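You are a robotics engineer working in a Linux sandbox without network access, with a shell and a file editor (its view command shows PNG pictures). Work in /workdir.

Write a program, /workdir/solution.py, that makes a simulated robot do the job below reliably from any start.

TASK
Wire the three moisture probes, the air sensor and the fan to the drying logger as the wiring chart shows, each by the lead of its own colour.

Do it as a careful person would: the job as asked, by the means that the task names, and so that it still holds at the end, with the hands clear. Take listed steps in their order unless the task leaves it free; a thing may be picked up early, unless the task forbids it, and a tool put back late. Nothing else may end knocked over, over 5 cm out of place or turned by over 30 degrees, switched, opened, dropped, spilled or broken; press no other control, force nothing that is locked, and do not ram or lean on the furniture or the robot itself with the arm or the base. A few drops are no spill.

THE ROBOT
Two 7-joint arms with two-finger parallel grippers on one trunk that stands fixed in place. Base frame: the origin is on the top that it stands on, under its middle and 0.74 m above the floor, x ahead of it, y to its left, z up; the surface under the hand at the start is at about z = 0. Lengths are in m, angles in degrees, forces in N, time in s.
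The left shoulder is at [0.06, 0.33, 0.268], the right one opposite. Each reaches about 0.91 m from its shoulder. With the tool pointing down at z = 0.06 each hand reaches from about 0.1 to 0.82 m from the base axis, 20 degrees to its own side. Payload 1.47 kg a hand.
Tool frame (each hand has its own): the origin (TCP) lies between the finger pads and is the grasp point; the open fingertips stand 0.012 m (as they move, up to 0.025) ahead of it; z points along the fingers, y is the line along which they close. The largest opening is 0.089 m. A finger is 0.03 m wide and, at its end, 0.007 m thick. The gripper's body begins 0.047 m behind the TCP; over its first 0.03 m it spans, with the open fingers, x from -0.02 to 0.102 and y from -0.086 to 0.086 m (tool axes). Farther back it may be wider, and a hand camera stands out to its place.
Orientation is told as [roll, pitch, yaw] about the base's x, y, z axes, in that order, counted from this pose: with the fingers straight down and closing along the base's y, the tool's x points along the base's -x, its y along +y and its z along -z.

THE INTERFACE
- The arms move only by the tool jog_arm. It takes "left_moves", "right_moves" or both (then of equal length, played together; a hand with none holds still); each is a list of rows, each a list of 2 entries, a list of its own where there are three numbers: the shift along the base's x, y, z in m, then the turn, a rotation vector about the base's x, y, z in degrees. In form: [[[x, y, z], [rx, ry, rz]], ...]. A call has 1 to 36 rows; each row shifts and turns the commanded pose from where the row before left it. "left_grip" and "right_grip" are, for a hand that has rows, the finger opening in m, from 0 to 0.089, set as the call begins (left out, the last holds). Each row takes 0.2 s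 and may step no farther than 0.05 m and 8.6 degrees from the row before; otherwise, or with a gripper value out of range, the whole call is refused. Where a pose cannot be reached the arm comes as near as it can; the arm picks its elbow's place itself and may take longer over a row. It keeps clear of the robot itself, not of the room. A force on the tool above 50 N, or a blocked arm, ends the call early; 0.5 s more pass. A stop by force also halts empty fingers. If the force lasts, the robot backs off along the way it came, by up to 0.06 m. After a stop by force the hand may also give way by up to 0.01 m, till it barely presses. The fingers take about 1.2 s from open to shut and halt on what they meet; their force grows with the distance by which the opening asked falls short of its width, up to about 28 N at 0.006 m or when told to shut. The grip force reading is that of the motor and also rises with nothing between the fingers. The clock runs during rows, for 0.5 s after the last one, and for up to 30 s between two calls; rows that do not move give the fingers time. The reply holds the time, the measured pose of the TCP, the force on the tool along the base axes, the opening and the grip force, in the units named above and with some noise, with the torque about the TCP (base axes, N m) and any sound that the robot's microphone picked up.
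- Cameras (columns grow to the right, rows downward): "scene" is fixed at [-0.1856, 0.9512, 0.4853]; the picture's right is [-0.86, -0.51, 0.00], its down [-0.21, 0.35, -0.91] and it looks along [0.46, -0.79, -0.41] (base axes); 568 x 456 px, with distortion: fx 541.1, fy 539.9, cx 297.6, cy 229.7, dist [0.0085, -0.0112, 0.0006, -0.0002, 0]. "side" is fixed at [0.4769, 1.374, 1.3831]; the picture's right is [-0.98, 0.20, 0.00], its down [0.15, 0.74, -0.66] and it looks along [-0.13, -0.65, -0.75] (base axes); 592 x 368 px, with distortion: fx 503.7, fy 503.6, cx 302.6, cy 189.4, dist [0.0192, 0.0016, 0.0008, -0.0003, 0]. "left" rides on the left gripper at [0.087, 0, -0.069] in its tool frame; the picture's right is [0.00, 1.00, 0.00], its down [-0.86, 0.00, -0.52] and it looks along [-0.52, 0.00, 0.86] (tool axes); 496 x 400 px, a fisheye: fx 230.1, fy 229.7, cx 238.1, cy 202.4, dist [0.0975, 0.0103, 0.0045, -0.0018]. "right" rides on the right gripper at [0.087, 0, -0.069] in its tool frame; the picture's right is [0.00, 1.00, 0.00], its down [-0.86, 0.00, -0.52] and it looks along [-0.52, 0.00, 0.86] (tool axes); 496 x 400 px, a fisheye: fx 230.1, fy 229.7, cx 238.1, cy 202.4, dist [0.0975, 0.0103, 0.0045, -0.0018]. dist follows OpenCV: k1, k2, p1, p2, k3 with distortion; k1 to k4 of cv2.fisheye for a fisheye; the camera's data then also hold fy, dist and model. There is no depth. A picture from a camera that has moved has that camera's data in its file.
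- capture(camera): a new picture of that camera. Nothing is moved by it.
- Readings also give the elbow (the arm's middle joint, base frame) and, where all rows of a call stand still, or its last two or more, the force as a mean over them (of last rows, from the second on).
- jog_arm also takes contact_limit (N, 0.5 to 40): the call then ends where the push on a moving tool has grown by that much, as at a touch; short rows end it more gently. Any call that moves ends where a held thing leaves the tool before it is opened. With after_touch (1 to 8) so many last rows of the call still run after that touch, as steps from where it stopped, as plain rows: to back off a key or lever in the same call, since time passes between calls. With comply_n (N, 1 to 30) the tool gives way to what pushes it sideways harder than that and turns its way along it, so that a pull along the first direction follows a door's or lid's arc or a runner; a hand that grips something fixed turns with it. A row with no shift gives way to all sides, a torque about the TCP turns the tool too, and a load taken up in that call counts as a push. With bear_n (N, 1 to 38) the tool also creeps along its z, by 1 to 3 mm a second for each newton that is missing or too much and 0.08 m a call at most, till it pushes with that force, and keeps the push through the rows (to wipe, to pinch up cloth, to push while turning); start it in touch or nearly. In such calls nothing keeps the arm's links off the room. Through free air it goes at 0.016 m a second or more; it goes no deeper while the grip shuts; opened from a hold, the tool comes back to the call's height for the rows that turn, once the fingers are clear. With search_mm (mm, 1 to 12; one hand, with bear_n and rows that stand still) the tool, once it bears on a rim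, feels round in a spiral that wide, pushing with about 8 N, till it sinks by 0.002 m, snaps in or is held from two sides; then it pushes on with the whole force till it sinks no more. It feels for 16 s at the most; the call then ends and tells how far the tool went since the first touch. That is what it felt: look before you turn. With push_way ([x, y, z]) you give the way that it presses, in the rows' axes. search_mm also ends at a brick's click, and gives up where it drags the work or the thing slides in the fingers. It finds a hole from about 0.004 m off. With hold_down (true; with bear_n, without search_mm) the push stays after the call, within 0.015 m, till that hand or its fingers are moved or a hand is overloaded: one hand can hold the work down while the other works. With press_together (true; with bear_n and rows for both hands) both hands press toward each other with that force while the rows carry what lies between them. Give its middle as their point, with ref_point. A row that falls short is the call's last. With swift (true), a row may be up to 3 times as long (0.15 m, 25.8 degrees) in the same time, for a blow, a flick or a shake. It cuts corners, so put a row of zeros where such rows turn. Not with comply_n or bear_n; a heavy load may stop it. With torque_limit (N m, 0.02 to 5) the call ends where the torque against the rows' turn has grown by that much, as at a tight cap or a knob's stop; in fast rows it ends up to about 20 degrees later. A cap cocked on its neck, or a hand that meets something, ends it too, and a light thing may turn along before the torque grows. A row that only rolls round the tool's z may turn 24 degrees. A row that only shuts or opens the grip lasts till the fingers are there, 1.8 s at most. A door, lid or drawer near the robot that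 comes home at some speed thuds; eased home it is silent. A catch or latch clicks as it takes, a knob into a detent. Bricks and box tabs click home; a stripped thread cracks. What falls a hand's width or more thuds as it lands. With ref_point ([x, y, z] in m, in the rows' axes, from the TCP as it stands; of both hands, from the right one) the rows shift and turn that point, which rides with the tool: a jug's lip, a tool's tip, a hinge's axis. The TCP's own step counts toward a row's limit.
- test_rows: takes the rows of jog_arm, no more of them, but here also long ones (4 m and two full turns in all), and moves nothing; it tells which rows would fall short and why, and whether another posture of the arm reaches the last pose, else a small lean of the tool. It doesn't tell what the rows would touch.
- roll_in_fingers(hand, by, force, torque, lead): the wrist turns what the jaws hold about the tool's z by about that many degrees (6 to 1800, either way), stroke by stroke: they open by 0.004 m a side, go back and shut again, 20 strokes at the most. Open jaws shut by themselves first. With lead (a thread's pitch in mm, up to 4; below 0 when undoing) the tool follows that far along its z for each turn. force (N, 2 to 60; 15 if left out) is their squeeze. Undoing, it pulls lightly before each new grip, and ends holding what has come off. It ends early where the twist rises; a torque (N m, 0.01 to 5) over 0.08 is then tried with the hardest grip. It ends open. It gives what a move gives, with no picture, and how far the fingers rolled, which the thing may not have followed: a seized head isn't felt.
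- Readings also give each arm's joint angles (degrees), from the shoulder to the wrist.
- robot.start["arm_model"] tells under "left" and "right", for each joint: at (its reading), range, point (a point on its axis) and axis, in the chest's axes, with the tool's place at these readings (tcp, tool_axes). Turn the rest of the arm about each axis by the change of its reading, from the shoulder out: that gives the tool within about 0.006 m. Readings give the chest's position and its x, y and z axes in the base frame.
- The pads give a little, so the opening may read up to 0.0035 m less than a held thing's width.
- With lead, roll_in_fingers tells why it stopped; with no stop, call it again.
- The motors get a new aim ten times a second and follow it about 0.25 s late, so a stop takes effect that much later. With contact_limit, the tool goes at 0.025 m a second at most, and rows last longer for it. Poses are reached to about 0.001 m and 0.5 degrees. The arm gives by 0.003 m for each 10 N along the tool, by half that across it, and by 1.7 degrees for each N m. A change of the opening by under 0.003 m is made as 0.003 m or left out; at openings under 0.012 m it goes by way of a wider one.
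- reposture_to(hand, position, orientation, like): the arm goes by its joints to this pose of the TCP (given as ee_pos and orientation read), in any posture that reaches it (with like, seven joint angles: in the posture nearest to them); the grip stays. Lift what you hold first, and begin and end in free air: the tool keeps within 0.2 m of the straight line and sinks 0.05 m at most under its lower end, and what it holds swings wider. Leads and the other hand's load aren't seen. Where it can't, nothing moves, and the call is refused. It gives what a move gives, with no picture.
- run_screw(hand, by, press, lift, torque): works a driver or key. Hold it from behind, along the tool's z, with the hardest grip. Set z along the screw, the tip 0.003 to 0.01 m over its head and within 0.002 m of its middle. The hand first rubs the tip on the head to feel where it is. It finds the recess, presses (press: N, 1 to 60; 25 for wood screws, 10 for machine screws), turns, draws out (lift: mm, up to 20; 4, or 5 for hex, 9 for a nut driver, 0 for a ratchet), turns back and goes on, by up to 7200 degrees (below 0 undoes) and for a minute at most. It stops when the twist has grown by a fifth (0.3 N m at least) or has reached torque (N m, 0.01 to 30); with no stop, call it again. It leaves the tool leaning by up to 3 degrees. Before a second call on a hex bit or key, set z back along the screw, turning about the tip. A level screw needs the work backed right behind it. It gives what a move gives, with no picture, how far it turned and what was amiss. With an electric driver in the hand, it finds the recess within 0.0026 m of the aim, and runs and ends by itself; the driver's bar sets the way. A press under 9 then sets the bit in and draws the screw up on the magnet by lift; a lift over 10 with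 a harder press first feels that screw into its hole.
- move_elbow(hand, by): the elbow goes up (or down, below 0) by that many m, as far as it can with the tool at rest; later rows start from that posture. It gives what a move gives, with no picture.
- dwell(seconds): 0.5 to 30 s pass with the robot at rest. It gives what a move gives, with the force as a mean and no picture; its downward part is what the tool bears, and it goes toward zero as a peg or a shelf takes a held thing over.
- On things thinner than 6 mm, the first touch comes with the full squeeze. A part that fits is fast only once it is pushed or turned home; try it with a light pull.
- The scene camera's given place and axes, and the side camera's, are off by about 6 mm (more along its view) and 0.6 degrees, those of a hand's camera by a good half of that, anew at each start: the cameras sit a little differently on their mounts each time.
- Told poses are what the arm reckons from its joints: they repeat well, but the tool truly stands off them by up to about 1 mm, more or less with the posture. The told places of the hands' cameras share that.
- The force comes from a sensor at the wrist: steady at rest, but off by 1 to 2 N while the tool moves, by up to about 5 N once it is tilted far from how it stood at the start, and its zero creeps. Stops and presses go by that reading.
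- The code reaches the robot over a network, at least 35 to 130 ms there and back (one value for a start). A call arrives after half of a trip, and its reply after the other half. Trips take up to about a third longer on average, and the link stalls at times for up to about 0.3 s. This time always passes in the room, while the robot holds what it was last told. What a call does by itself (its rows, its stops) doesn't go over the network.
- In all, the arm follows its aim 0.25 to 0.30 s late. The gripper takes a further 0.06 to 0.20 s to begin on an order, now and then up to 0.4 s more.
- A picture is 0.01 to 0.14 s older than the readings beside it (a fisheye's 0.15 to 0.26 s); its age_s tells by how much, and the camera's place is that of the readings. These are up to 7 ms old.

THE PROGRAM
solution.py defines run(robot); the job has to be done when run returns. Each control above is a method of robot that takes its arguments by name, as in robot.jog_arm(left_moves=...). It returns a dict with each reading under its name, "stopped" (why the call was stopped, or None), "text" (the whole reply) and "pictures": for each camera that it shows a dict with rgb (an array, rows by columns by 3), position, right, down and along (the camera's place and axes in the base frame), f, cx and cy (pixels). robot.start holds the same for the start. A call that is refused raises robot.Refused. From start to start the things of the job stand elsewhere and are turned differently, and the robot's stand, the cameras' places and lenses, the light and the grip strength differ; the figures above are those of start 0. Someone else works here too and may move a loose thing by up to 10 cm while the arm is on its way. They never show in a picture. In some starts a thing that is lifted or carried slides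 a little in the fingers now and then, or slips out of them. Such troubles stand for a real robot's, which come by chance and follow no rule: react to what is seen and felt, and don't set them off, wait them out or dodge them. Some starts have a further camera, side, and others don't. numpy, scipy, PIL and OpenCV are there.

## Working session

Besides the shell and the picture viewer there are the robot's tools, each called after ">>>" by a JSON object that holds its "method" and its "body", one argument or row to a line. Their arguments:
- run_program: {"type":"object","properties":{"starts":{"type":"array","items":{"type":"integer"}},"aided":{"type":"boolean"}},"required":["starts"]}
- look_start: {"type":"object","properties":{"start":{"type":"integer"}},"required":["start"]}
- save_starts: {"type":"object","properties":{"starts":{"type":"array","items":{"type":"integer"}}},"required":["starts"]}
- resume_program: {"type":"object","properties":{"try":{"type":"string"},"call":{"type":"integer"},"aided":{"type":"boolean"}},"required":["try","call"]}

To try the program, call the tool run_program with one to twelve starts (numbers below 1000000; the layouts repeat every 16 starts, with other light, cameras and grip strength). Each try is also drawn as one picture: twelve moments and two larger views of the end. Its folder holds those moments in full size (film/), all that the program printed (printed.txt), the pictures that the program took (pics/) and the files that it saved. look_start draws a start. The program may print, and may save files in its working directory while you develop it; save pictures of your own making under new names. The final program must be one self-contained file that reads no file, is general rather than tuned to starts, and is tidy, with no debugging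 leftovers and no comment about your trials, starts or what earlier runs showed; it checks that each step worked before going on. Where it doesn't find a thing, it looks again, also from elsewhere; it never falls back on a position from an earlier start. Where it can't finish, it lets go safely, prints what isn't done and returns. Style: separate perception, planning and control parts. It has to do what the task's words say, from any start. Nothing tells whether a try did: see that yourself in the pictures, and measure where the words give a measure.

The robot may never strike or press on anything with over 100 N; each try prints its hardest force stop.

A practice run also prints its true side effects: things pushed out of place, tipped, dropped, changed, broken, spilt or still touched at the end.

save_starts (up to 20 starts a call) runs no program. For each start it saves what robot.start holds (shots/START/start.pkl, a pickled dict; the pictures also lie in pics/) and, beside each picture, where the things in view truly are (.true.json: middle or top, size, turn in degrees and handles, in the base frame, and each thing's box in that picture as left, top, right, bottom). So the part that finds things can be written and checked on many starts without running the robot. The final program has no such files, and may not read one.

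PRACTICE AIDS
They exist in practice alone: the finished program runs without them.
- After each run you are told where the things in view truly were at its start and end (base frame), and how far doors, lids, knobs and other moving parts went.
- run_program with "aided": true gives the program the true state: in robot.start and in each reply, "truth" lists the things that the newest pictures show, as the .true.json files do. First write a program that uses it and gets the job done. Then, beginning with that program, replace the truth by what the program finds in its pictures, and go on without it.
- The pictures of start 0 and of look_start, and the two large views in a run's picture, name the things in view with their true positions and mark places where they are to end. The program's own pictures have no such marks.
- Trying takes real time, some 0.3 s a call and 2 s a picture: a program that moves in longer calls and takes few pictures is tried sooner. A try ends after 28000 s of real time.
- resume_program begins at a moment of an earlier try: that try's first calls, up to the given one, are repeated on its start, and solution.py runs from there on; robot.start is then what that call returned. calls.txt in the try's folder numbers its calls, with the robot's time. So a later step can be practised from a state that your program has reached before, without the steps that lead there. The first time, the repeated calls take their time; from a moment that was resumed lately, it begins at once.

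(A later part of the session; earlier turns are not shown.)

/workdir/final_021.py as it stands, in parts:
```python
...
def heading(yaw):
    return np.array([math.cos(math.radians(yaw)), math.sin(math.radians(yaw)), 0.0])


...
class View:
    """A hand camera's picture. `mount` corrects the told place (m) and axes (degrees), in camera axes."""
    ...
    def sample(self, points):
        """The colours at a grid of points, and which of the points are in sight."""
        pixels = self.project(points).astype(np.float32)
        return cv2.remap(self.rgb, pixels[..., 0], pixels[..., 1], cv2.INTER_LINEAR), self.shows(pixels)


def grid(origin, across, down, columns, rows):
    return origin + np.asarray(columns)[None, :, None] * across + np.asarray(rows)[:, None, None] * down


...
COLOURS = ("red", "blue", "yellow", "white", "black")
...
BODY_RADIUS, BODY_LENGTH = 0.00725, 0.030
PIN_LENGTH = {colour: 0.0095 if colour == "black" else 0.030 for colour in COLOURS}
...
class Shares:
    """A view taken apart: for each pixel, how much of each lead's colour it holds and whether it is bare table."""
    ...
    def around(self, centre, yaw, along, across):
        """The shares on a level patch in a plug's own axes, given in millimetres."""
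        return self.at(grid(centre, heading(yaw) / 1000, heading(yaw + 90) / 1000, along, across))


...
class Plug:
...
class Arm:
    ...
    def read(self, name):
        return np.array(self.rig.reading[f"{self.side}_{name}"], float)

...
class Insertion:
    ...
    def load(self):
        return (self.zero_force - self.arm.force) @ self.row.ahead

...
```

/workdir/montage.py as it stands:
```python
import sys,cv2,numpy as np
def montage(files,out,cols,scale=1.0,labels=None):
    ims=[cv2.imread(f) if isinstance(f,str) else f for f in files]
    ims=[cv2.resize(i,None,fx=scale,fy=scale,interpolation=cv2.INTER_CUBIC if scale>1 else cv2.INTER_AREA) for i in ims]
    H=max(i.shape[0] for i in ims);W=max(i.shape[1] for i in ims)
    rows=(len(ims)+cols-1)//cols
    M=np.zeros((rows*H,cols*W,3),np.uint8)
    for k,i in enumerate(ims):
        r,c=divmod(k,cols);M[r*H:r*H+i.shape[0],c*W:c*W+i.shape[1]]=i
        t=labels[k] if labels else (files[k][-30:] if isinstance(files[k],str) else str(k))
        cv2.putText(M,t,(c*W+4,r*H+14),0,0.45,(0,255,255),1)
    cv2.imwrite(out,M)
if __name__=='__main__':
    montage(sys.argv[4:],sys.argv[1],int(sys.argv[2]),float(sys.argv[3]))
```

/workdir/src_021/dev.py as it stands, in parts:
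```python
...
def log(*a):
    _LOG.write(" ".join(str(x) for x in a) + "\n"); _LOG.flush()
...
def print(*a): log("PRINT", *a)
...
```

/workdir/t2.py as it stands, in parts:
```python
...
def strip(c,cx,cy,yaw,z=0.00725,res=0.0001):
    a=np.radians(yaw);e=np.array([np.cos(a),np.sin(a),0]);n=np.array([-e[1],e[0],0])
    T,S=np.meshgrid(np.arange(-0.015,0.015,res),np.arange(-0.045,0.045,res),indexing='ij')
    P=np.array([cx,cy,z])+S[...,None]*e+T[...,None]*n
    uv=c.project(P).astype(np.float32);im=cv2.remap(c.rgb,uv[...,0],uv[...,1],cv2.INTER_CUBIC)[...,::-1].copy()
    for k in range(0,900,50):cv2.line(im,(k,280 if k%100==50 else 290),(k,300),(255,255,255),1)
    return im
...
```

View /workdir/tmp/m.png

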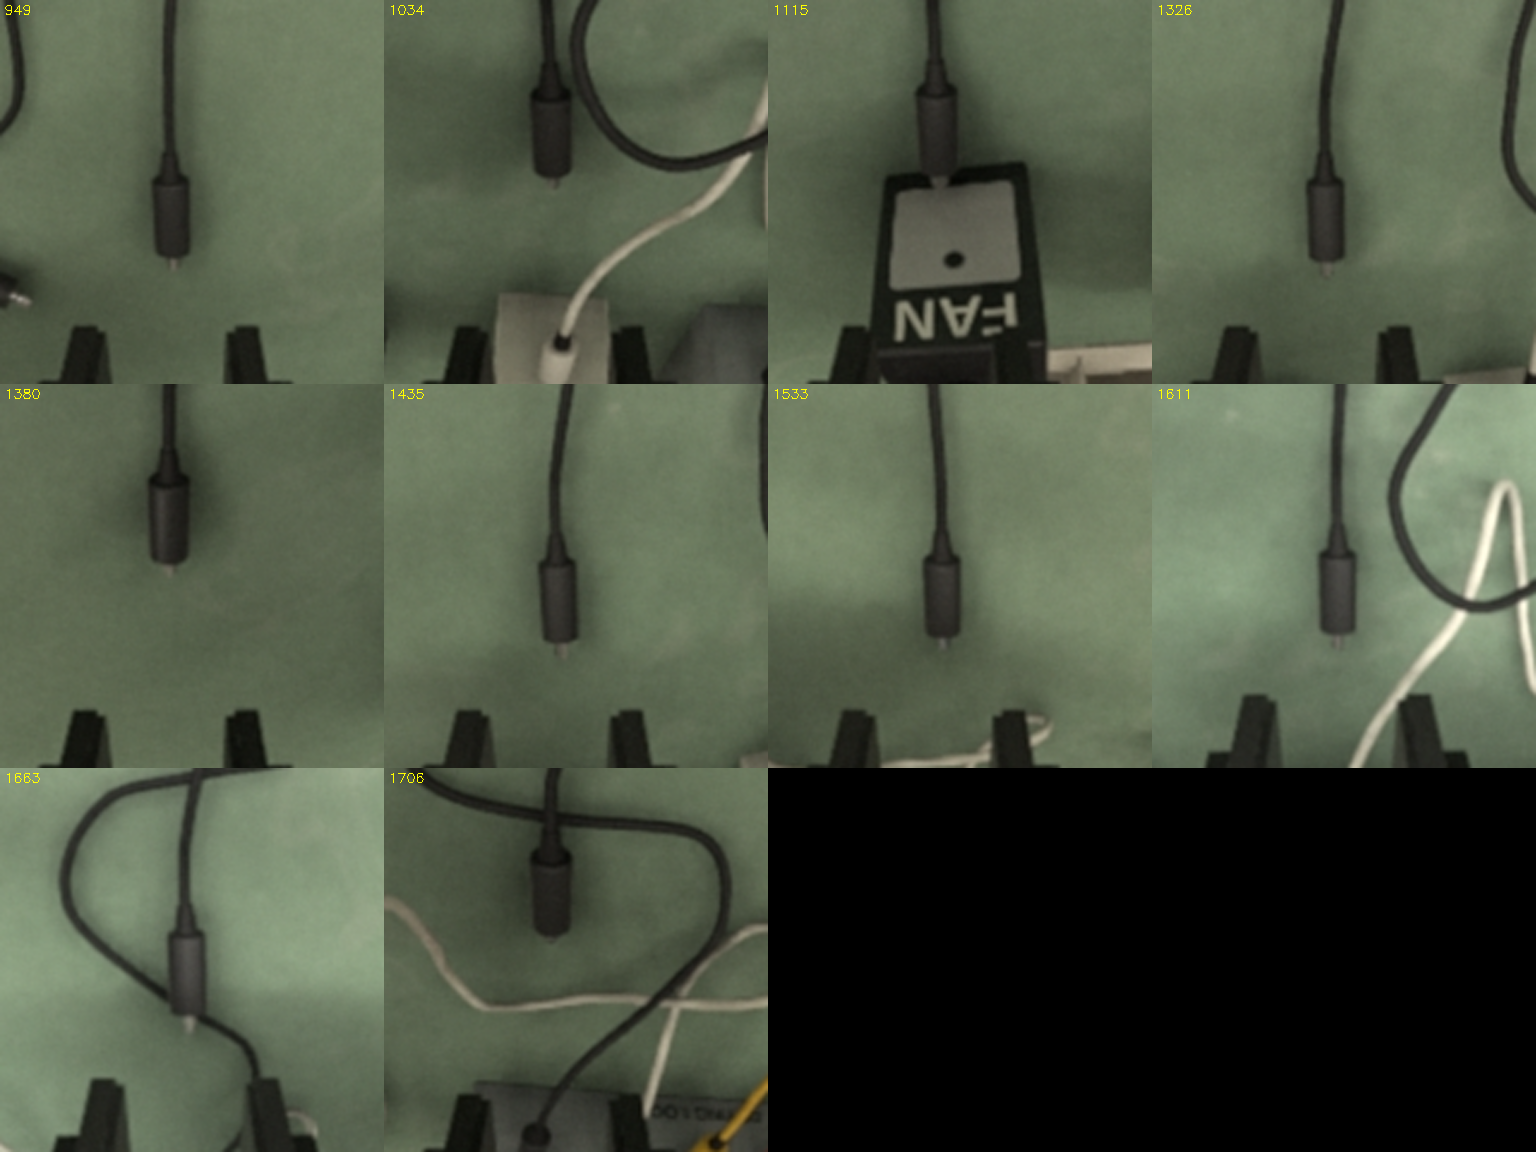

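```bash
cd /workdir && cat src/see1.py | sed -n 1,75p; cat t30.py | head -50; sed -n 20,121p src/see4.py | sed -n '22,102p'
```

```text
# ----------------------------------------------------------------------------
# Perception: cameras
# ----------------------------------------------------------------------------
FINGERTIP_ROW = 24  # pixels below the picture's centre at which the fingers begin
PALM_ROW = 140


def white_balanced(rgb):
    """Takes out a warm or cold cast: most of what a hand camera sees is as red as it is blue."""
    lit = rgb[rgb[..., 1] > 40.0] + 1.0
    warmth = math.sqrt(np.median(lit[:, 0] / lit[:, 2])) if len(lit) else 1.0
    return rgb * np.array([1.0 / warmth, 1.0, warmth], np.float32)


class View:
    """A hand camera's picture. `mount` corrects the told place (m) and axes (degrees), in camera axes."""

    def __init__(self, picture, side, opening, mount):
        self.rgb = white_balanced(np.asarray(picture["rgb"], np.float32))
        self.side, self.opening = side, opening
        self.told_place = np.array(picture["position"], float)
        self.told_axes = Rotation.from_matrix(np.array([picture["right"], picture["down"], picture["along"]]).T).as_matrix()
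        self.focal = np.array([picture["f"], picture["fy"]], float)
        self.centre = np.array([picture["cx"], picture["cy"]], float)
        self.lens = np.array(picture["dist"], float)
        self.remount(mount)

    def remount(self, mount):
        self.place = self.told_place + self.told_axes @ mount[:3]
        self.axes = self.told_axes @ turned(mount[3:])

    def project(self, points):
        local = (np.asarray(points) - self.place) @ self.axes
        across = np.hypot(local[..., 0], local[..., 1]) + 1e-12
        angle = np.arctan2(across, local[..., 2])
        radius = angle * np.polyval([*self.lens[::-1], 1.0], angle ** 2)
        return local[..., :2] * (radius / across)[..., None] * self.focal + self.centre

    def rays(self, pixels):
        flat = (np.asarray(pixels, float) - self.centre) / self.focal
        radius = np.linalg.norm(flat, axis=-1) + 1e-12
        angle = radius
        for _ in range(12):
            angle = radius / np.polyval([*self.lens[::-1], 1.0], angle ** 2)
        return np.concatenate([flat * (np.sin(angle) / radius)[..., None], np.cos(angle)[..., None]], -1) @ self.axes.T

    def onto(self, pixels, point, normal=UP):
        rays = self.rays(pixels)
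        return self.place + rays * (((point - self.place) @ normal) / (rays @ normal))[..., None]

    def shows(self, pixels):
        """Which pixels lie in the picture and are not taken up by the gripper."""
        u, v = np.moveaxis(pixels - self.centre, -1, 0)
        inside = (pixels >= 2).all(-1) & (pixels[..., 0] < self.rgb.shape[1] - 3) & (np.hypot(u, v) < 1.15 * self.focal[0])
        between_fingers = (np.abs(u) < 900 * self.opening - 4) & (v < PALM_ROW)
        return inside & ((v < FINGERTIP_ROW) | between_fingers)

    def sample(self, points):
        """The colours at a grid of points, and which of the points are in sight."""
        pixels = self.project(points).astype(np.float32)
        return cv2.remap(self.rgb, pixels[..., 0], pixels[..., 1], cv2.INTER_LINEAR), self.shows(pixels)


def grid(origin, across, down, columns, rows):
    return origin + np.asarray(columns)[None, :, None] * across + np.asarray(rows)[:, None, None] * down


def disc(radius):
    return cv2.getStructuringElement(cv2.MORPH_ELLIPSE, (2 * radius + 1, 2 * radius + 1))


# ----------------------------------------------------------------------------
# Perception: the devices and their sockets
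# replay of the first looks under a cast / noise / blur
import numpy as np, glob, pickle, os, json, re, sys
from multiprocessing import Pool
exec(open('solution.py').read().split('_LOG = open')[0])
def load(f,mode,rng):
    j=json.load(open(f[:-4]+'.json')); j=j.get('camera',j); im=cv2.imread(f)[...,::-1].astype(np.float32)
    if mode=='cold': im=im*[0.76,1.0,1.18]
    if mode=='warm': im=im*[1.15,1.0,0.82]
    if mode=='dark': im=im*0.68+rng.normal(0,2.5,im.shape[:2])[...,None]+rng.normal(0,1.2,im.shape)
    if mode=='bright': im=im*1.3
    if mode=='blur': im=cv2.GaussianBlur(im,(0,0),0.8)
    j['rgb']=np.clip(im,0,255).astype(np.uint8); return j
def one(a):
    run,mode=a; rng=np.random.default_rng(0); cv2.setNumThreads(1)
    log=open(run+'/log.txt').read(); n=lambda key:log.split(key)[0].count('\nLOOK')
    n1,n2,n3=n('\nSOCKETS'),n('\nWIRING'),n('\nSURVEY 1 ')
    F=[f for f in sorted(glob.glob(run+'/pics/*.png'),key=lambda f:int(os.path.basename(f).split('_')[0])) if not os.path.basename(f).startswith('000')]
    side=lambda f:f[:-4].split('_')[-1]
    views=[View(load(f,mode,rng),side(f),0.0888,np.zeros(6)) for f in F[:n1]]
    holes,mounts=locate_holes(views); row=fit_row(holes)[0]; sockets=name_sockets(views,row,holes)
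    if not sockets_complete(sockets): return run,mode,'SOCKETS '+str([s.device for s in sockets])
    b=Bench(row,sockets,[np.array([.06,.33,.268]),np.array([.06,-.33,.268])])
    V=lambda f:View(load(f,mode,rng),side(f),0.0888,mounts[side(f)])
    w=read_chart(V(F[n2-1]),row,b.logger)
    if not w: return run,mode,'CHART'
    for s in b.sockets: s.lead=s.device
    for c,s in w.items(): s.lead=c
    if [s.lead for s in b.logger]!=['blue','red','yellow','white','black']: return run,mode,'WRONG'
    t=Table(b,[Shares(V(f)) for f in F[n2:n3]])
    ref=eval(re.search(r'SURVEY 1 \S+ \w+ (.*)',log).group(1)); msg=''
    for c in COLOURS:
        got=t.plugs[c][:2]
        for p in ref[c][:2]:
            if not any(np.linalg.norm(g.centre[:2]-p[0])<0.004 and abs(wrap(g.yaw-p[1]))<15 for g in got): msg+=f' miss {c}{p[2]}'
        for g in got:
            if not any(np.linalg.norm(g.centre[:2]-p[0])<0.004 for p in ref[c][:2]): msg+=f' extra {c}{g.score:.2f}'
    return run,mode,msg
if __name__=='__main__':
    jobs=[(r,m) for r in sorted(glob.glob('runs/01[69]_*')) for m in sys.argv[1:]]
    with Pool(min(8,os.cpu_count())) as p:
        for r in p.imap(one,jobs):
            if r[2]: print(*r,flush=True)
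    print(len(jobs),'done')
        return self.row.local(point)[1]

    def ends(self, colour):
        return [socket for socket in self.sockets if socket.lead == colour]

    def open_leads(self):
        return [colour for colour in COLOURS if any(socket.state != "home" for socket in self.ends(colour))]

    def occupied(self, points, margin=0.0, plugs=True):
        ahead, left, height = np.moveaxis(self.row.local(points), -1, 0)
        taken = (ahead > 0.14) & (height < 0.36)
        for socket in self.sockets:
            half_width, top = DEVICE_SIZES[socket.device]
            aside = np.abs(left - self.left_of(socket.mouth)) - margin
            taken |= (ahead > -margin) & (aside < half_width) & (height < top + margin)
            if plugs and socket.state != "empty":
                taken |= (ahead > -0.055 - margin) & (aside < BODY_RADIUS) & (height < SOCKET_HEIGHT + BODY_RADIUS + margin)
        for column in self.columns:
            taken |= (np.linalg.norm(points[..., :2] - column[:2], axis=-1) < COLUMN_RADIUS + margin) & (height < 0.34)
        return taken

    def hides(self, view, points):
        """Which points on the table a view cannot see for what stands there."""
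        rise = (view.place - points) / (view.place[2] - points[..., 2:])
        return np.any([self.occupied(points + height * rise, 0.002) for height in (0.0, 0.02, 0.04, 0.075, 0.12, 0.16)], axis=0)


class Table:
    """The table in front of the devices as a set of views shows it: a map and the loose plugs."""

    def __init__(self, bench, pictures):
        self.bench, self.pictures = bench, pictures
        row = bench.row
        self.points = grid(row.point(0.0, bench.middle, 0.003), row.left, row.ahead,
                           np.arange(-0.66, 0.66, CELL), np.arange(-0.32, 0.04, CELL))
        self.layers = np.zeros((*self.points.shape[:2], BARE + 1), np.float32)
        nearest = np.full(self.points.shape[:2], np.inf)
        for shares in pictures:
            view = shares.view
            distance = np.linalg.norm(self.points - view.place, axis=2)
            better = (distance < nearest) & view.shows(view.project(self.points))
            better[better] = ~bench.hides(view, self.points[better])
            self.layers[better], nearest[better] = shares.at(self.points)[better], distance[better]
        self.plugs = {colour: self.loose_plugs(colour) for colour in bench.open_leads()}

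    def loose_plugs(self, colour):
        found = []
        for cell in solid_cells(self.layers, colour, CELL):
            shares = nearest_picture(self.pictures, self.points[cell])
            plug = fit_plug(shares, colour, np.append(self.points[cell][:2], BODY_RADIUS), 12, np.arange(0, 360, 12))
            if plug.score > LEAST_SCORE and not self.bench.hides(shares.view, plug.centre):
                plug.clutter = clutter_at(shares, plug)
                found.append(plug)
        found.sort(key=lambda plug: -plug.score)
        return [plug for k, plug in enumerate(found) if all(np.linalg.norm(plug.centre - other.centre) > 0.013 for other in found[:k])]

    def litter(self, leaving=None):
        """A coarse grid of places for a plug's body, and how littered each is once the lead `leaving` is lifted."""
        clear = self.layers[..., BARE]
        if leaving:
            clear = np.maximum(clear, cv2.dilate(self.layers[..., COLOURS.index(leaving)], disc(2)) > 0.4)
        litter = cv2.GaussianBlur(1.0 - clear, (0, 0), sigmaX=0.02 / CELL, sigmaY=0.022 / CELL)
        places = self.points[::5, ::5].reshape(-1, 3)
        return places + (BODY_RADIUS - places[:, 2:]) * UP, litter[::5, ::5].ravel()

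    def cable_spots(self, colour):
        """Places, with the cable's direction, where a lead's cable lies straight and alone."""
        own = self.layers[..., COLOURS.index(colour)]
        others = np.delete(self.layers[..., :BARE], COLOURS.index(colour), axis=2).max(axis=2) > 0.7
        alone = (cv2.blur(others.astype(np.float32), (17, 17)) < 0.01) & (cv2.blur(self.layers[..., BARE], (17, 17)) > 0.6)
        spots = []
        for row, column in np.argwhere(alone & (own > 0.45))[::3]:
            cells = np.argwhere(own[max(row - 8, 0):row + 9, max(column - 8, 0):column + 9] > 0.35)
            if len(cells) < 20 or min(row, column) < 8:
                continue
            spreads, directions = np.linalg.eigh(np.cov(CELL * cells.T))
            if spreads[0] < 0.002 ** 2 and spreads[1] > 0.008 ** 2:
                shift = CELL * (cells.mean(axis=0) - 8) @ [self.bench.row.ahead, self.bench.row.left]
                yaw = self.bench.row.yaw + math.degrees(math.atan2(directions[1, 1], directions[0, 1]))
                spots.append((self.points[row, column] + shift, yaw))
        return spots
```

```bash
cd /workdir && cat > t34.py <<'E'
import numpy as np, glob, pickle, os, json, re, sys
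exec(open('final_021.py').read())
def dataset():
    D=[]
    for run in sorted(glob.glob('runs/01[69]_*')+glob.glob('runs/029_*')+glob.glob('runs/03[4-9]_*')):
        if not os.path.exists(run+'/bench.pkl'): continue
        mounts=pickle.load(open(run+'/bench.pkl','rb'))['mounts']
        F=[f for f in sorted(glob.glob(run+'/pics/*.png'),key=lambda f:int(os.path.basename(f).split('_')[0])) if not os.path.basename(f).startswith('000')]
        for mv in open(run+'/log.txt').read().split('\nMOVE ')[1:]:
            m=re.search(r'LOOK (\d+) (\w+).*\nCLOSE (\w+) \[([^]]*)\] (\S+) (\S+)',mv)
            if not m: continue
            f=F[int(m.group(1))-1]; j=json.load(open(f[:-4]+'.json')); j['rgb']=cv2.imread(f)[...,::-1]
            head=mv.split('\n')[0]; lean=float(re.search(r'lean (\S+)',head).group(1))
            # depth at snap
            sn=None; a=re.search(r'PUSHED \w+ (\w+) \(24[^)]*\) (\S+)',mv)
            if a: sn=(a.group(1)=='True',float(a.group(2))-1000*PIN_LENGTH[m.group(3)])
            D.append(dict(run=run,f=f,pic=j,side=m.group(2),mount=mounts[m.group(2)],colour=m.group(3),centre=np.array(m.group(4).split(),float),yaw=float(m.group(5)),score=float(m.group(6)),lean=lean,snap=sn,t=head.split()[0]))
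    return D
if __name__=='__main__':
    D=dataset(); pickle.dump(D,open('tmp/close.pkl','wb')); print(len(D))
E
python3 t34.py; cat > t35.py <<'E'
import pickle
exec(open('final_021.py').read())
from montage import montage
def centred(shares, plug):
    sight = plug.centre - shares.view.place
    across, along, shifts = np.array([-5.5, -4.5, 4.5, 5.5]), np.arange(-40, 40.1, 0.5), np.arange(-10, 10.1, 0.5)
    ends = 1000 * BODY_LENGTH / 2 + abs(sight @ heading(plug.yaw) / sight[2]) * np.sqrt((1000 * BODY_RADIUS) ** 2 - across ** 2)
    own = shares.around(plug.centre, plug.yaw, along, across)[..., COLOURS.index(plug.colour)]
    steps = ndimage.gaussian_filter1d(own, 2.0, axis=1, order=1)
    fits = sum(np.interp(shifts - end, along, step) - np.interp(shifts + end, along, step) for end, step in zip(ends, steps))
    return shifts[fits.argmax()], fits.max(), ends
D=pickle.load(open('tmp/close.pkl','rb')); R=[]; ims=[]; lab=[]
for d in D:
    sh=Shares(View(d['pic'],d['side'],0.026,d['mount'])); p=Plug(d['colour'],d['centre'],d['yaw'],d['score'])
    s,q,ends=centred(sh,p); R.append((d['colour'],d['lean'],s,q,d['snap']))
    if d['colour']=='black' and d['lean']>0:
        g=grid(p.centre,heading(p.yaw+90)/1000,heading(p.yaw)/1000,np.arange(-18,18,.25),np.arange(-40,40,.25)); im=np.clip(sh.view.sample(g)[0]*1.8,0,255).astype(np.uint8)[...,::-1].copy()
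        for e in(-1,1):
            y=int((s+e*ends.mean()+40)*4); cv2.line(im,(20,y),(50,y),(0,0,255),1); cv2.line(im,(94,y),(124,y),(0,0,255),1)
            y=int((e*ends.mean()+40)*4); cv2.line(im,(0,y),(20,y),(255,0,0),1)
        ims.append(im); lab.append('%s %.1f %s'%(d['run'][-4:].strip('rt'),s,'%.1f'%d['snap'][1] if d['snap'] else ''))
montage(ims,'tmp/m.png',11,1.0,lab)
for c in COLOURS:
    for lean in (0,14,22):
        r=[x for x in R if x[0]==c and x[1]==lean]
        if len(r)<3: continue
        s=np.array([x[2] for x in r]); k=np.array([(x[2],x[4][1]) for x in r if x[4] and x[4][0]])
        print(c,lean,len(r),'shift %.1f±%.1f [%.1f %.1f]'%(s.mean(),s.std(),s.min(),s.max()),'q %.2f'%min(x[3] for x in r), 'snapdepth %.1f±%.1f -> %.1f±%.1f'%(k[:,1].mean(),k[:,1].std(),k.sum(1).mean(),k.sum(1).std()) if len(k) else '')
E
python3 t35.py
```

```text
383
red 0 77 shift 0.8±0.4 [-0.5 1.5] q 0.52 snapdepth 1.6±0.7 -> 2.5±0.7
blue 0 65 shift 0.8±0.3 [0.5 1.5] q 0.60 snapdepth 1.5±0.7 -> 2.3±0.7
yellow 0 71 shift 1.0±0.4 [0.0 2.5] q 0.49 snapdepth 1.8±0.8 -> 2.8±0.8
yellow 14 4 shift 1.1±0.4 [0.5 1.5] q 0.71 snapdepth 2.0±0.2 -> 3.1±0.3
white 0 55 shift -0.6±0.7 [-2.0 2.0] q 0.46 snapdepth 2.6±0.7 -> 2.0±0.7
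white 14 30 shift -1.0±0.6 [-2.0 0.5] q 0.43 snapdepth 2.9±0.8 -> 1.9±0.8
black 0 43 shift 0.3±1.1 [-6.0 3.5] q 0.36 snapdepth 1.1±0.7 -> 1.4±0.7
black 22 38 shift 0.3±1.8 [-4.0 8.0] q 0.30 snapdepth 2.5±1.3 -> 3.0±1.1
```

View /workdir/tmp/m.png

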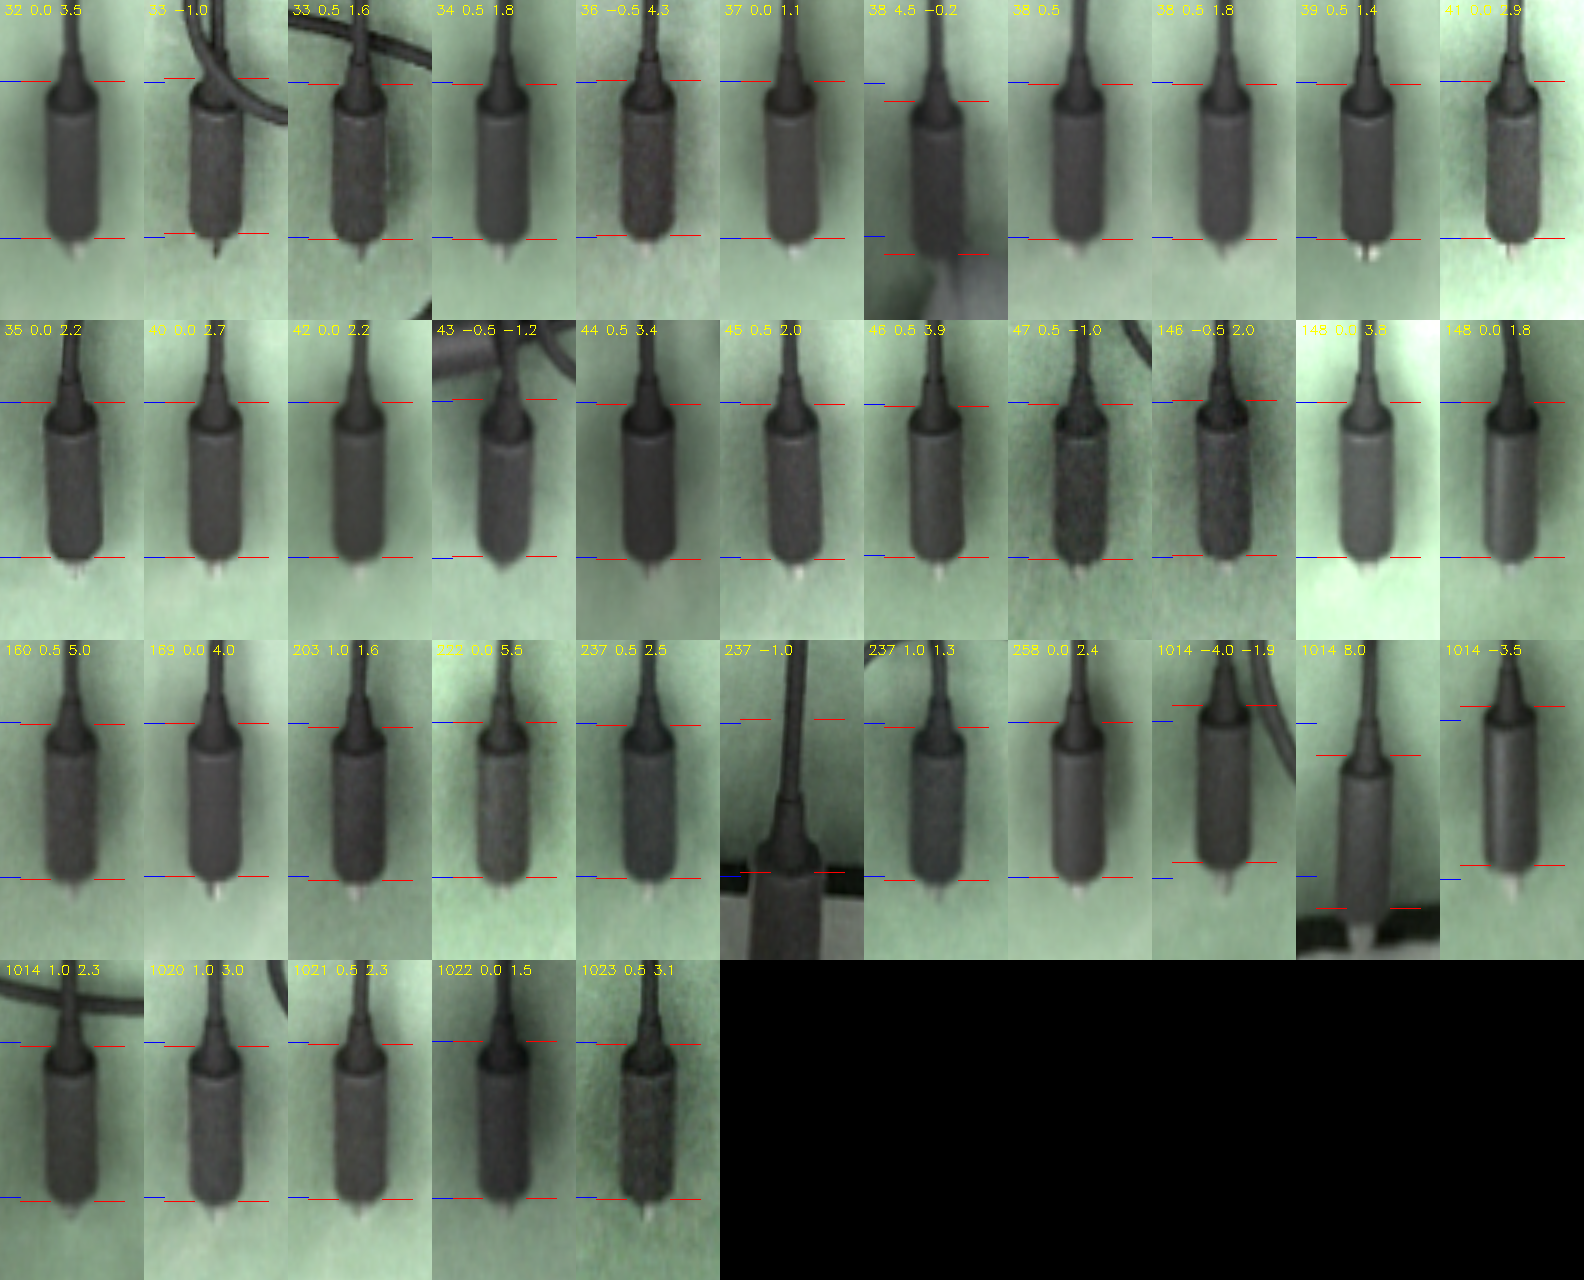

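```bash
cd /workdir && cat > t36.py <<'E'
import numpy as np, glob, re, sys
col=sys.argv[1]
for f in sorted(sum([glob.glob(a+'/log.txt') for a in sys.argv[2:]],[])):
    for mv in open(f).read().split('\nMOVE ')[1:]:
        head=mv.split('\n')[0]
        if 'plug in '+col not in head or 'ENTERED' not in mv: continue
        lean=float(re.search(r'lean (\S+)',head).group(1))
        mouth=np.array(re.search(r'array\(\[([^]]*)\]',head).group(1).split(','),float)*1000
        ready=np.array(head.rsplit('[',1)[1].strip(']').split(),float)*1000 if 'hang' not in head else None
        seg=mv.split('TAKEN')[1].split('PUSHED'); hi=float(seg[0].split()[0])
        pin=9.5 if col=='black' else 30
        ff=25*np.sin(np.radians(lean))+15*np.cos(np.radians(lean)); x0=mouth[0]-pin-4-ff
        z0=mouth[2]+25*np.cos(np.radians(lean))+15*np.sin(np.radians(lean))+1-7.25+hi
        R=[(np.array(eval(a))*1000,np.array(eval(b))) for a,b in re.findall(r'jog \w [\d.]+ (\[[^]]*\]) \[[^]]*\] F (\[[^]]*\])',seg[0])]
        R=[r for r in R if r[0][0]>x0-6 and abs(r[0][1]-mouth[1])<8 and r[0][2]<z0+8]
        F0=R[0][1]; out=[]
        for lim in (1.5,6,12,17):
            r=next((r for r in R if F0[0]-r[1][0]>lim),None)
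            out.append('   -           ' if r is None else '%4.1f(%4.1f %4.1f)'%(r[0][0]-x0,r[0][1]-mouth[1],r[0][2]-z0))
        e=seg[1].split('\n')[0].split()
        print(f[5:-8][-4:].strip('rt').rjust(4),'%2d'%lean,head.split()[4][0],'hi%4.1f z%.1f'%(hi,mouth[2]),'start(%4.1f %4.1f)'%(R[0][0][1]-mouth[1],R[0][0][2]-z0),*out,'end',e[4],'' if e[1]=='True' else 'NOSNAP')
E
python3 t36.py black 'runs/01[69]_*' 'runs/029_*' 'runs/034_*' | sort -s -k2,2n
```

```text
  32  0 l hi 0.6 z45.0 start(-0.4 -0.2)  1.3(-0.1 -0.4)  1.9( 0.3 -0.2)  4.9( 0.5  0.3)  9.2( 0.4  0.3) end 9.2 
  33  0 r hi-0.2 z44.9 start( 0.2 -0.2)  3.2( 0.5  0.0)  5.9( 0.8 -1.0)  7.4( 0.7 -1.1) 11.6( 0.8 -0.9) end 11.7 
  34  0 r hi 0.3 z45.0 start(-0.1 -0.4)  2.8( 0.3 -0.1)  3.4( 0.2 -0.4)  6.5(-0.7 -0.3) 11.3(-0.5 -0.1) end 11.3 
  36  0 r hi 0.4 z45.1 start( 0.3  0.2)  2.7(-0.1 -0.5)  3.9( 0.4 -0.4)  5.5( 0.5 -0.1)  6.0( 0.2 -0.1) end 10.4 
  37  0 r hi 0.4 z45.0 start( 0.1 -0.3)  3.2(-0.3 -0.4)  4.0(-0.2 -0.3)  6.4(-0.6  0.0)  7.0(-0.2 -0.0) end 10.9 
  39  0 l hi-0.1 z45.0 start( 0.0  0.5)  1.8(-0.4 -0.4)  2.9(-0.2  0.2)  4.4(-0.4  0.1)  9.2(-0.2  0.1) end 9.3 
  41  0 l hi 0.4 z44.9 start(-0.3 -0.3)  2.9(-0.2 -0.5)  5.1(-0.4  0.3) 10.1(-0.1  0.2)    -            end 10.1 
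  35  0 r hi 0.4 z45.0 start( 0.3 -0.0)  3.2( 0.5 -0.0)  5.4( 0.1 -0.4)  6.6(-0.1 -0.3) 11.3(-0.1 -0.2) end 11.3 
  40  0 r hi 0.2 z45.1 start( 0.7  0.1)  2.6( 0.1 -0.4)  3.2( 0.2 -0.1)  7.0(-0.8 -0.0) 11.1(-0.5  0.1) end 11.1 
  42  0 l hi 0.3 z45.0 start( 0.1  1.0)  3.0(-0.4 -0.0)  4.9(-0.8  0.2) 10.1(-0.6  0.1)    -            end 10.0 
  43  0 r hi 0.2 z44.8 start( 0.1 -0.1)  2.9( 0.3 -0.6)  3.2( 0.5 -0.5)  6.1( 0.9  0.0) 11.0( 0.9  0.4) end 11.1 
  44  0 r hi 0.2 z45.0 start( 0.0 -0.1)  1.9(-0.1 -0.5)  2.2(-0.6 -0.2)  5.7(-1.6  0.2) 10.0(-1.6  0.2) end 10.0 
  45  0 l hi 0.2 z45.0 start( 0.0 -0.6)  4.5( 0.0 -0.8)  7.2( 0.0 -1.0) 11.9( 0.0 -0.8) 11.9(-0.3 -0.8) end 11.9 
  46  0 r hi-0.0 z44.9 start(-0.6  0.1)  3.6(-0.3 -0.2)  5.4(-0.4 -0.6) 11.1(-0.7 -0.3)    -            end 11.1 
  47  0 r hi-0.1 z45.2 start(-0.2 -0.3)  2.2( 0.0 -0.1)  3.0( 0.5 -0.7)  6.0( 1.4 -0.5) 10.6( 1.3 -0.5) end 10.8 
 146  0 r hi 0.3 z44.8 start(-0.3  0.1)  1.6(-0.1 -1.5)  3.0( 0.1 -2.6)  4.6( 0.3 -2.6)  4.6( 0.3 -2.6) end 5.7 NOSNAP
 148  0 r hi 0.1 z44.9 start( 0.0  0.4)  2.5( 0.0 -0.0)  3.7( 0.1 -0.5)  5.4( 0.3  0.2)  6.6( 0.2  0.1) end 11.1 
 148  0 l hi 0.2 z44.9 start( 0.2  0.4)  2.2( 0.0 -0.1)  3.0(-0.4 -0.7)  5.0(-0.1 -0.1)  6.2( 0.1  0.0) end 10.7 
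 160  0 l hi 0.3 z45.0 start(-0.3 -0.0)  2.7(-0.3 -0.0)  4.7(-0.6 -0.2) 10.2(-0.4 -0.2)    -            end 10.2 
 169  0 l hi-0.1 z44.9 start(-0.5  0.2)  2.2(-0.4 -0.2)  2.6(-0.1 -0.6)  5.8( 0.5 -0.4) 10.1( 0.6 -0.2) end 10.2 
 203  0 r hi 0.2 z44.8 start( 0.1 -0.6)  3.2( 0.2 -0.5)  3.3( 0.0 -0.5) 10.7(-0.2  0.1) 10.7(-0.2  0.1) end 10.7 
 222  0 r hi 0.4 z44.8 start(-0.4 -0.1)  1.5(-0.4 -0.7)  1.6(-0.4 -0.7)  1.9(-0.2 -0.3)  4.9( 0.3  0.7) end 9.9 
 237  0 l hi 0.4 z45.0 start(-0.7  0.2)  1.6(-0.4 -0.4)  1.7(-0.7 -0.4)  4.1( 0.2 -0.0)  5.1( 0.1  0.0) end 10.0 
 237  0 l hi 0.5 z45.0 start(-0.1 -0.6)  1.9( 0.0 -1.5)  2.4( 0.0 -1.5)  4.0( 0.2 -2.1)  5.0(-0.1 -2.1) end 9.4 
 258  0 r hi 0.5 z44.8 start(-0.3  0.6)  1.9(-0.1 -0.1)  2.1( 0.1 -0.6)  4.6( 0.5  0.1)  5.4( 0.4  0.1) end 9.8 
1014  0 r hi-0.1 z45.3 start(-0.1  0.2)  2.1(-0.4 -0.2)  3.0(-0.1 -0.4)  4.8(-0.1 -0.2)  5.6(-0.7 -0.0) end 10.4 
1014  0 r hi-0.0 z45.3 start(-0.2 -0.2)  1.8(-0.2 -0.1)  3.2(-0.1 -0.5)  4.9(-0.2 -0.0)  6.0(-0.4 -0.2) end 10.8 
1020  0 r hi 0.2 z45.0 start(-0.4 -1.1)  3.1(-0.1 -0.9)  3.0(-0.1 -1.0)  6.0(-0.3  0.2) 11.0(-0.3  0.0) end 11.8 
1021  0 l hi 0.4 z44.9 start(-0.4  0.4)  2.4(-0.6 -0.5)  3.2(-0.3 -0.4)  5.8(-0.2  0.0) 10.5(-0.2  0.0) end 10.5 
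1022  0 r hi 0.2 z45.0 start(-0.2  0.0)  2.2(-0.7 -0.6)  4.2(-1.0  0.0) 10.0(-0.9 -0.1) 10.0(-0.8  0.0) end 10.0 
1023  0 r hi 0.5 z45.0 start(-0.1 -0.1)  4.4( 0.0 -0.1)  6.2( 0.1 -0.1) 11.2( 0.1 -0.1) 11.2( 0.3 -0.1) end 11.2 
  32 22 r hi 0.0 z45.3 start( 0.2  0.2)  3.0( 0.3 -0.3)  5.2( 0.2 -0.6)  6.6( 0.4 -0.5) 12.0( 0.3 -0.6) end 13.0 
  33 22 r hi 0.3 z45.1 start( 0.1 -0.0)  3.1( 0.3 -0.0)  6.1( 0.1 -0.8) 11.2( 0.2 -0.3) 11.2( 0.3 -0.3) end 11.1 
  34 22 r hi 0.1 z45.0 start(-0.2 -0.4)  2.5(-0.1 -0.5)  4.6(-0.6 -1.2) 10.3(-0.9 -1.6) 10.6(-0.9 -1.2) end 11.3 
  36 22 r hi 0.2 z44.9 start( 0.3 -0.6)  2.8( 0.2 -0.6)  5.4( 0.0 -0.6)  7.7( 0.5 -2.4)  7.8( 0.3 -2.0) end 13.8 
  37 22 r hi 0.4 z45.1 start(-0.5 -0.1)  1.5(-0.5 -0.7)  2.0(-0.4 -1.0)  2.4(-0.4 -0.9)  5.4(-0.5 -0.8) end 10.6 
  38 22 r hi 0.0 z45.1 start(-0.2  0.2)  0.1( 0.4 -0.6)  0.5( 0.6 -0.4)  2.8( 1.0 -1.8)  3.8( 1.5 -3.5) end 9.3 
  38 22 r hi 0.1 z44.8 start(-0.2  1.0)  2.9(-0.3  0.4)  3.9( 0.8 -0.3)  6.0( 0.8 -0.1) 10.8( 1.1 -0.1) end 11.3 
  39 22 r hi-0.1 z45.2 start(-0.1  0.1)  2.9(-0.7  0.1)  5.7(-1.2 -0.2) 10.5(-1.2 -0.6) 10.9(-0.8  0.1) end 10.9 
  41 22 r hi 0.1 z44.9 start( 0.2 -0.3)  4.7( 0.3 -0.6)  6.7( 0.1 -0.7) 12.2(-0.3 -0.2) 12.4(-0.3 -0.1) end 12.4 
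  35 22 r hi 0.2 z44.9 start(-0.1 -0.4)  2.8( 0.3 -1.0)  3.2( 0.6 -0.8)  5.7(-0.1 -0.0) 11.0(-0.2 -0.3) end 11.7 
  40 22 r hi 0.3 z45.0 start( 0.9  0.2)  3.2( 0.4 -0.0)  5.6(-0.1 -0.3)  7.2(-0.6 -0.1)  8.2(-0.6 -0.5) end 12.2 
  42 22 r hi 0.2 z45.0 start( 0.6  0.2)  3.5( 0.6 -0.2)  6.9( 0.2 -0.5) 11.4( 0.0 -0.4)    -            end 11.7 
  43 22 r hi 0.3 z45.1 start( 0.4  0.4)  4.3( 0.0  0.4)  4.4( 0.1  0.5)  7.1( 1.0  1.0)  8.1( 0.9  1.0) end 8.3 NOSNAP
  44 22 r hi 0.2 z44.9 start( 0.2 -0.0)  1.3( 0.4 -0.2)  1.9(-0.6  0.4)  5.0(-1.9  0.3)  6.0(-1.9 -0.1) end 12.9 
  45 22 r hi 0.1 z44.9 start(-0.2  0.2)  2.9(-1.1 -0.5)  6.2(-0.1 -0.2) 11.0( 0.0 -1.2) 11.5( 0.0 -0.3) end 11.5 
  46 22 r hi 0.1 z44.8 start( 0.3  0.8)  2.7( 0.3  0.2)  6.2(-0.4 -1.7)  7.5(-0.6 -2.4) 12.7(-0.5 -2.6) end 13.4 
  47 22 r hi 0.1 z44.9 start( 0.5 -0.3)  2.9( 0.1 -0.1)  4.5( 0.8 -0.3)  7.5( 1.4 -1.8)  7.9( 1.3 -1.9) end 8.5 NOSNAP
 146 22 r hi 0.1 z45.1 start( 0.1  0.5)  3.6( 0.0 -0.0)  6.3( 0.2 -0.0)  7.1( 0.2 -1.0)  8.7( 0.5 -1.8) end 11.5 NOSNAP
 148 22 r hi 0.0 z45.2 start( 0.3  0.3)  3.2( 0.5  0.8)  4.3( 0.2  0.3)  6.2( 0.1 -1.1)  7.6( 0.3 -2.7) end 13.3 NOSNAP
 148 22 r hi-0.1 z45.2 start(-0.3  0.7)  2.5( 0.3  0.2)  4.1( 0.4 -0.4)  6.0( 0.0 -0.2)  7.3(-0.2 -0.1) end 11.3 
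 160 22 r hi 0.3 z44.7 start( 0.3 -0.4)  1.4( 0.9 -0.3)  1.6( 0.4 -0.8)  5.5(-0.3 -2.7)  5.7(-0.3 -3.2) end 14.5 
 169 22 r hi 0.0 z44.9 start(-0.1 -0.0)  4.3( 0.0 -0.1)  6.5( 0.3 -0.5)  8.5( 0.2 -2.0) 10.1( 0.1 -2.7) end 13.5 
 203 22 r hi 0.2 z45.0 start( 0.1 -0.4)  3.2( 0.1 -0.2)  5.7(-0.2 -0.1) 11.1(-0.3  0.1) 11.2(-0.5  0.1) end 11.1 
 222 22 r hi 0.9 z44.4 start( 0.6 -0.1)  3.0( 0.4 -0.6)  3.5( 0.5 -0.4)  3.9(-0.2 -1.2)  8.9( 0.4 -2.2) end 15.0 
 237 22 r hi 0.2 z44.8 start(-0.3 -0.4)  2.2( 0.0 -0.7)  2.2( 0.0 -1.3)  5.0( 0.2 -2.4)  6.0( 0.3 -3.3) end 12.0 NOSNAP
 237 22 r hi 0.2 z44.8 start(-0.1  0.1)  1.6(-0.2 -0.7)  1.8( 0.1 -0.5)  4.8(-0.1 -0.8)  5.5( 0.0 -1.8) end 10.8 
 258 22 r hi 0.6 z45.0 start( 0.5  0.6)  3.7( 0.3 -0.0)  4.8( 0.5 -0.3)  7.2( 0.6 -0.9) 11.9( 0.5 -0.4) end 11.9 
1014 22 r hi 0.3 z45.4 start( 0.5  0.7)  7.7( 0.0  1.0)  7.7( 0.0  0.6)  7.6( 0.2  0.2)  7.6( 0.0  0.3) end 7.6 NOSNAP
1014 22 r hi 0.2 z45.4 start( 0.3  0.4)  3.1( 0.5  0.4)  5.7(-0.9 -0.4)  7.6(-0.7 -0.4) 11.6(-0.7 -0.5) end 11.8 
1020 22 r hi 0.2 z44.9 start( 0.2  0.2)  3.1( 0.0 -0.1)  4.7(-0.9 -0.2) 10.6(-0.4 -0.1) 10.7(-0.3  0.2) end 12.5 
1021 22 r hi 0.2 z45.2 start( 0.3 -0.4)  4.3( 0.3 -0.8)  6.6(-0.2 -0.7) 11.5(-0.2 -0.8) 11.7(-0.5 -0.5) end 11.8 
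1022 22 r hi 0.2 z45.0 start( 0.5 -0.6)  2.1( 0.0 -0.8)  2.0( 0.1 -1.0)  4.9(-0.2 -0.5) 10.3(-0.4 -1.0) end 11.0 
1023 22 r hi 0.3 z45.1 start( 0.2  0.4)  2.8( 0.3  0.1)  4.1( 1.3 -0.5)  6.0( 0.5 -1.1)  7.9( 0.3 -1.7) end 12.6 NOSNAP
```

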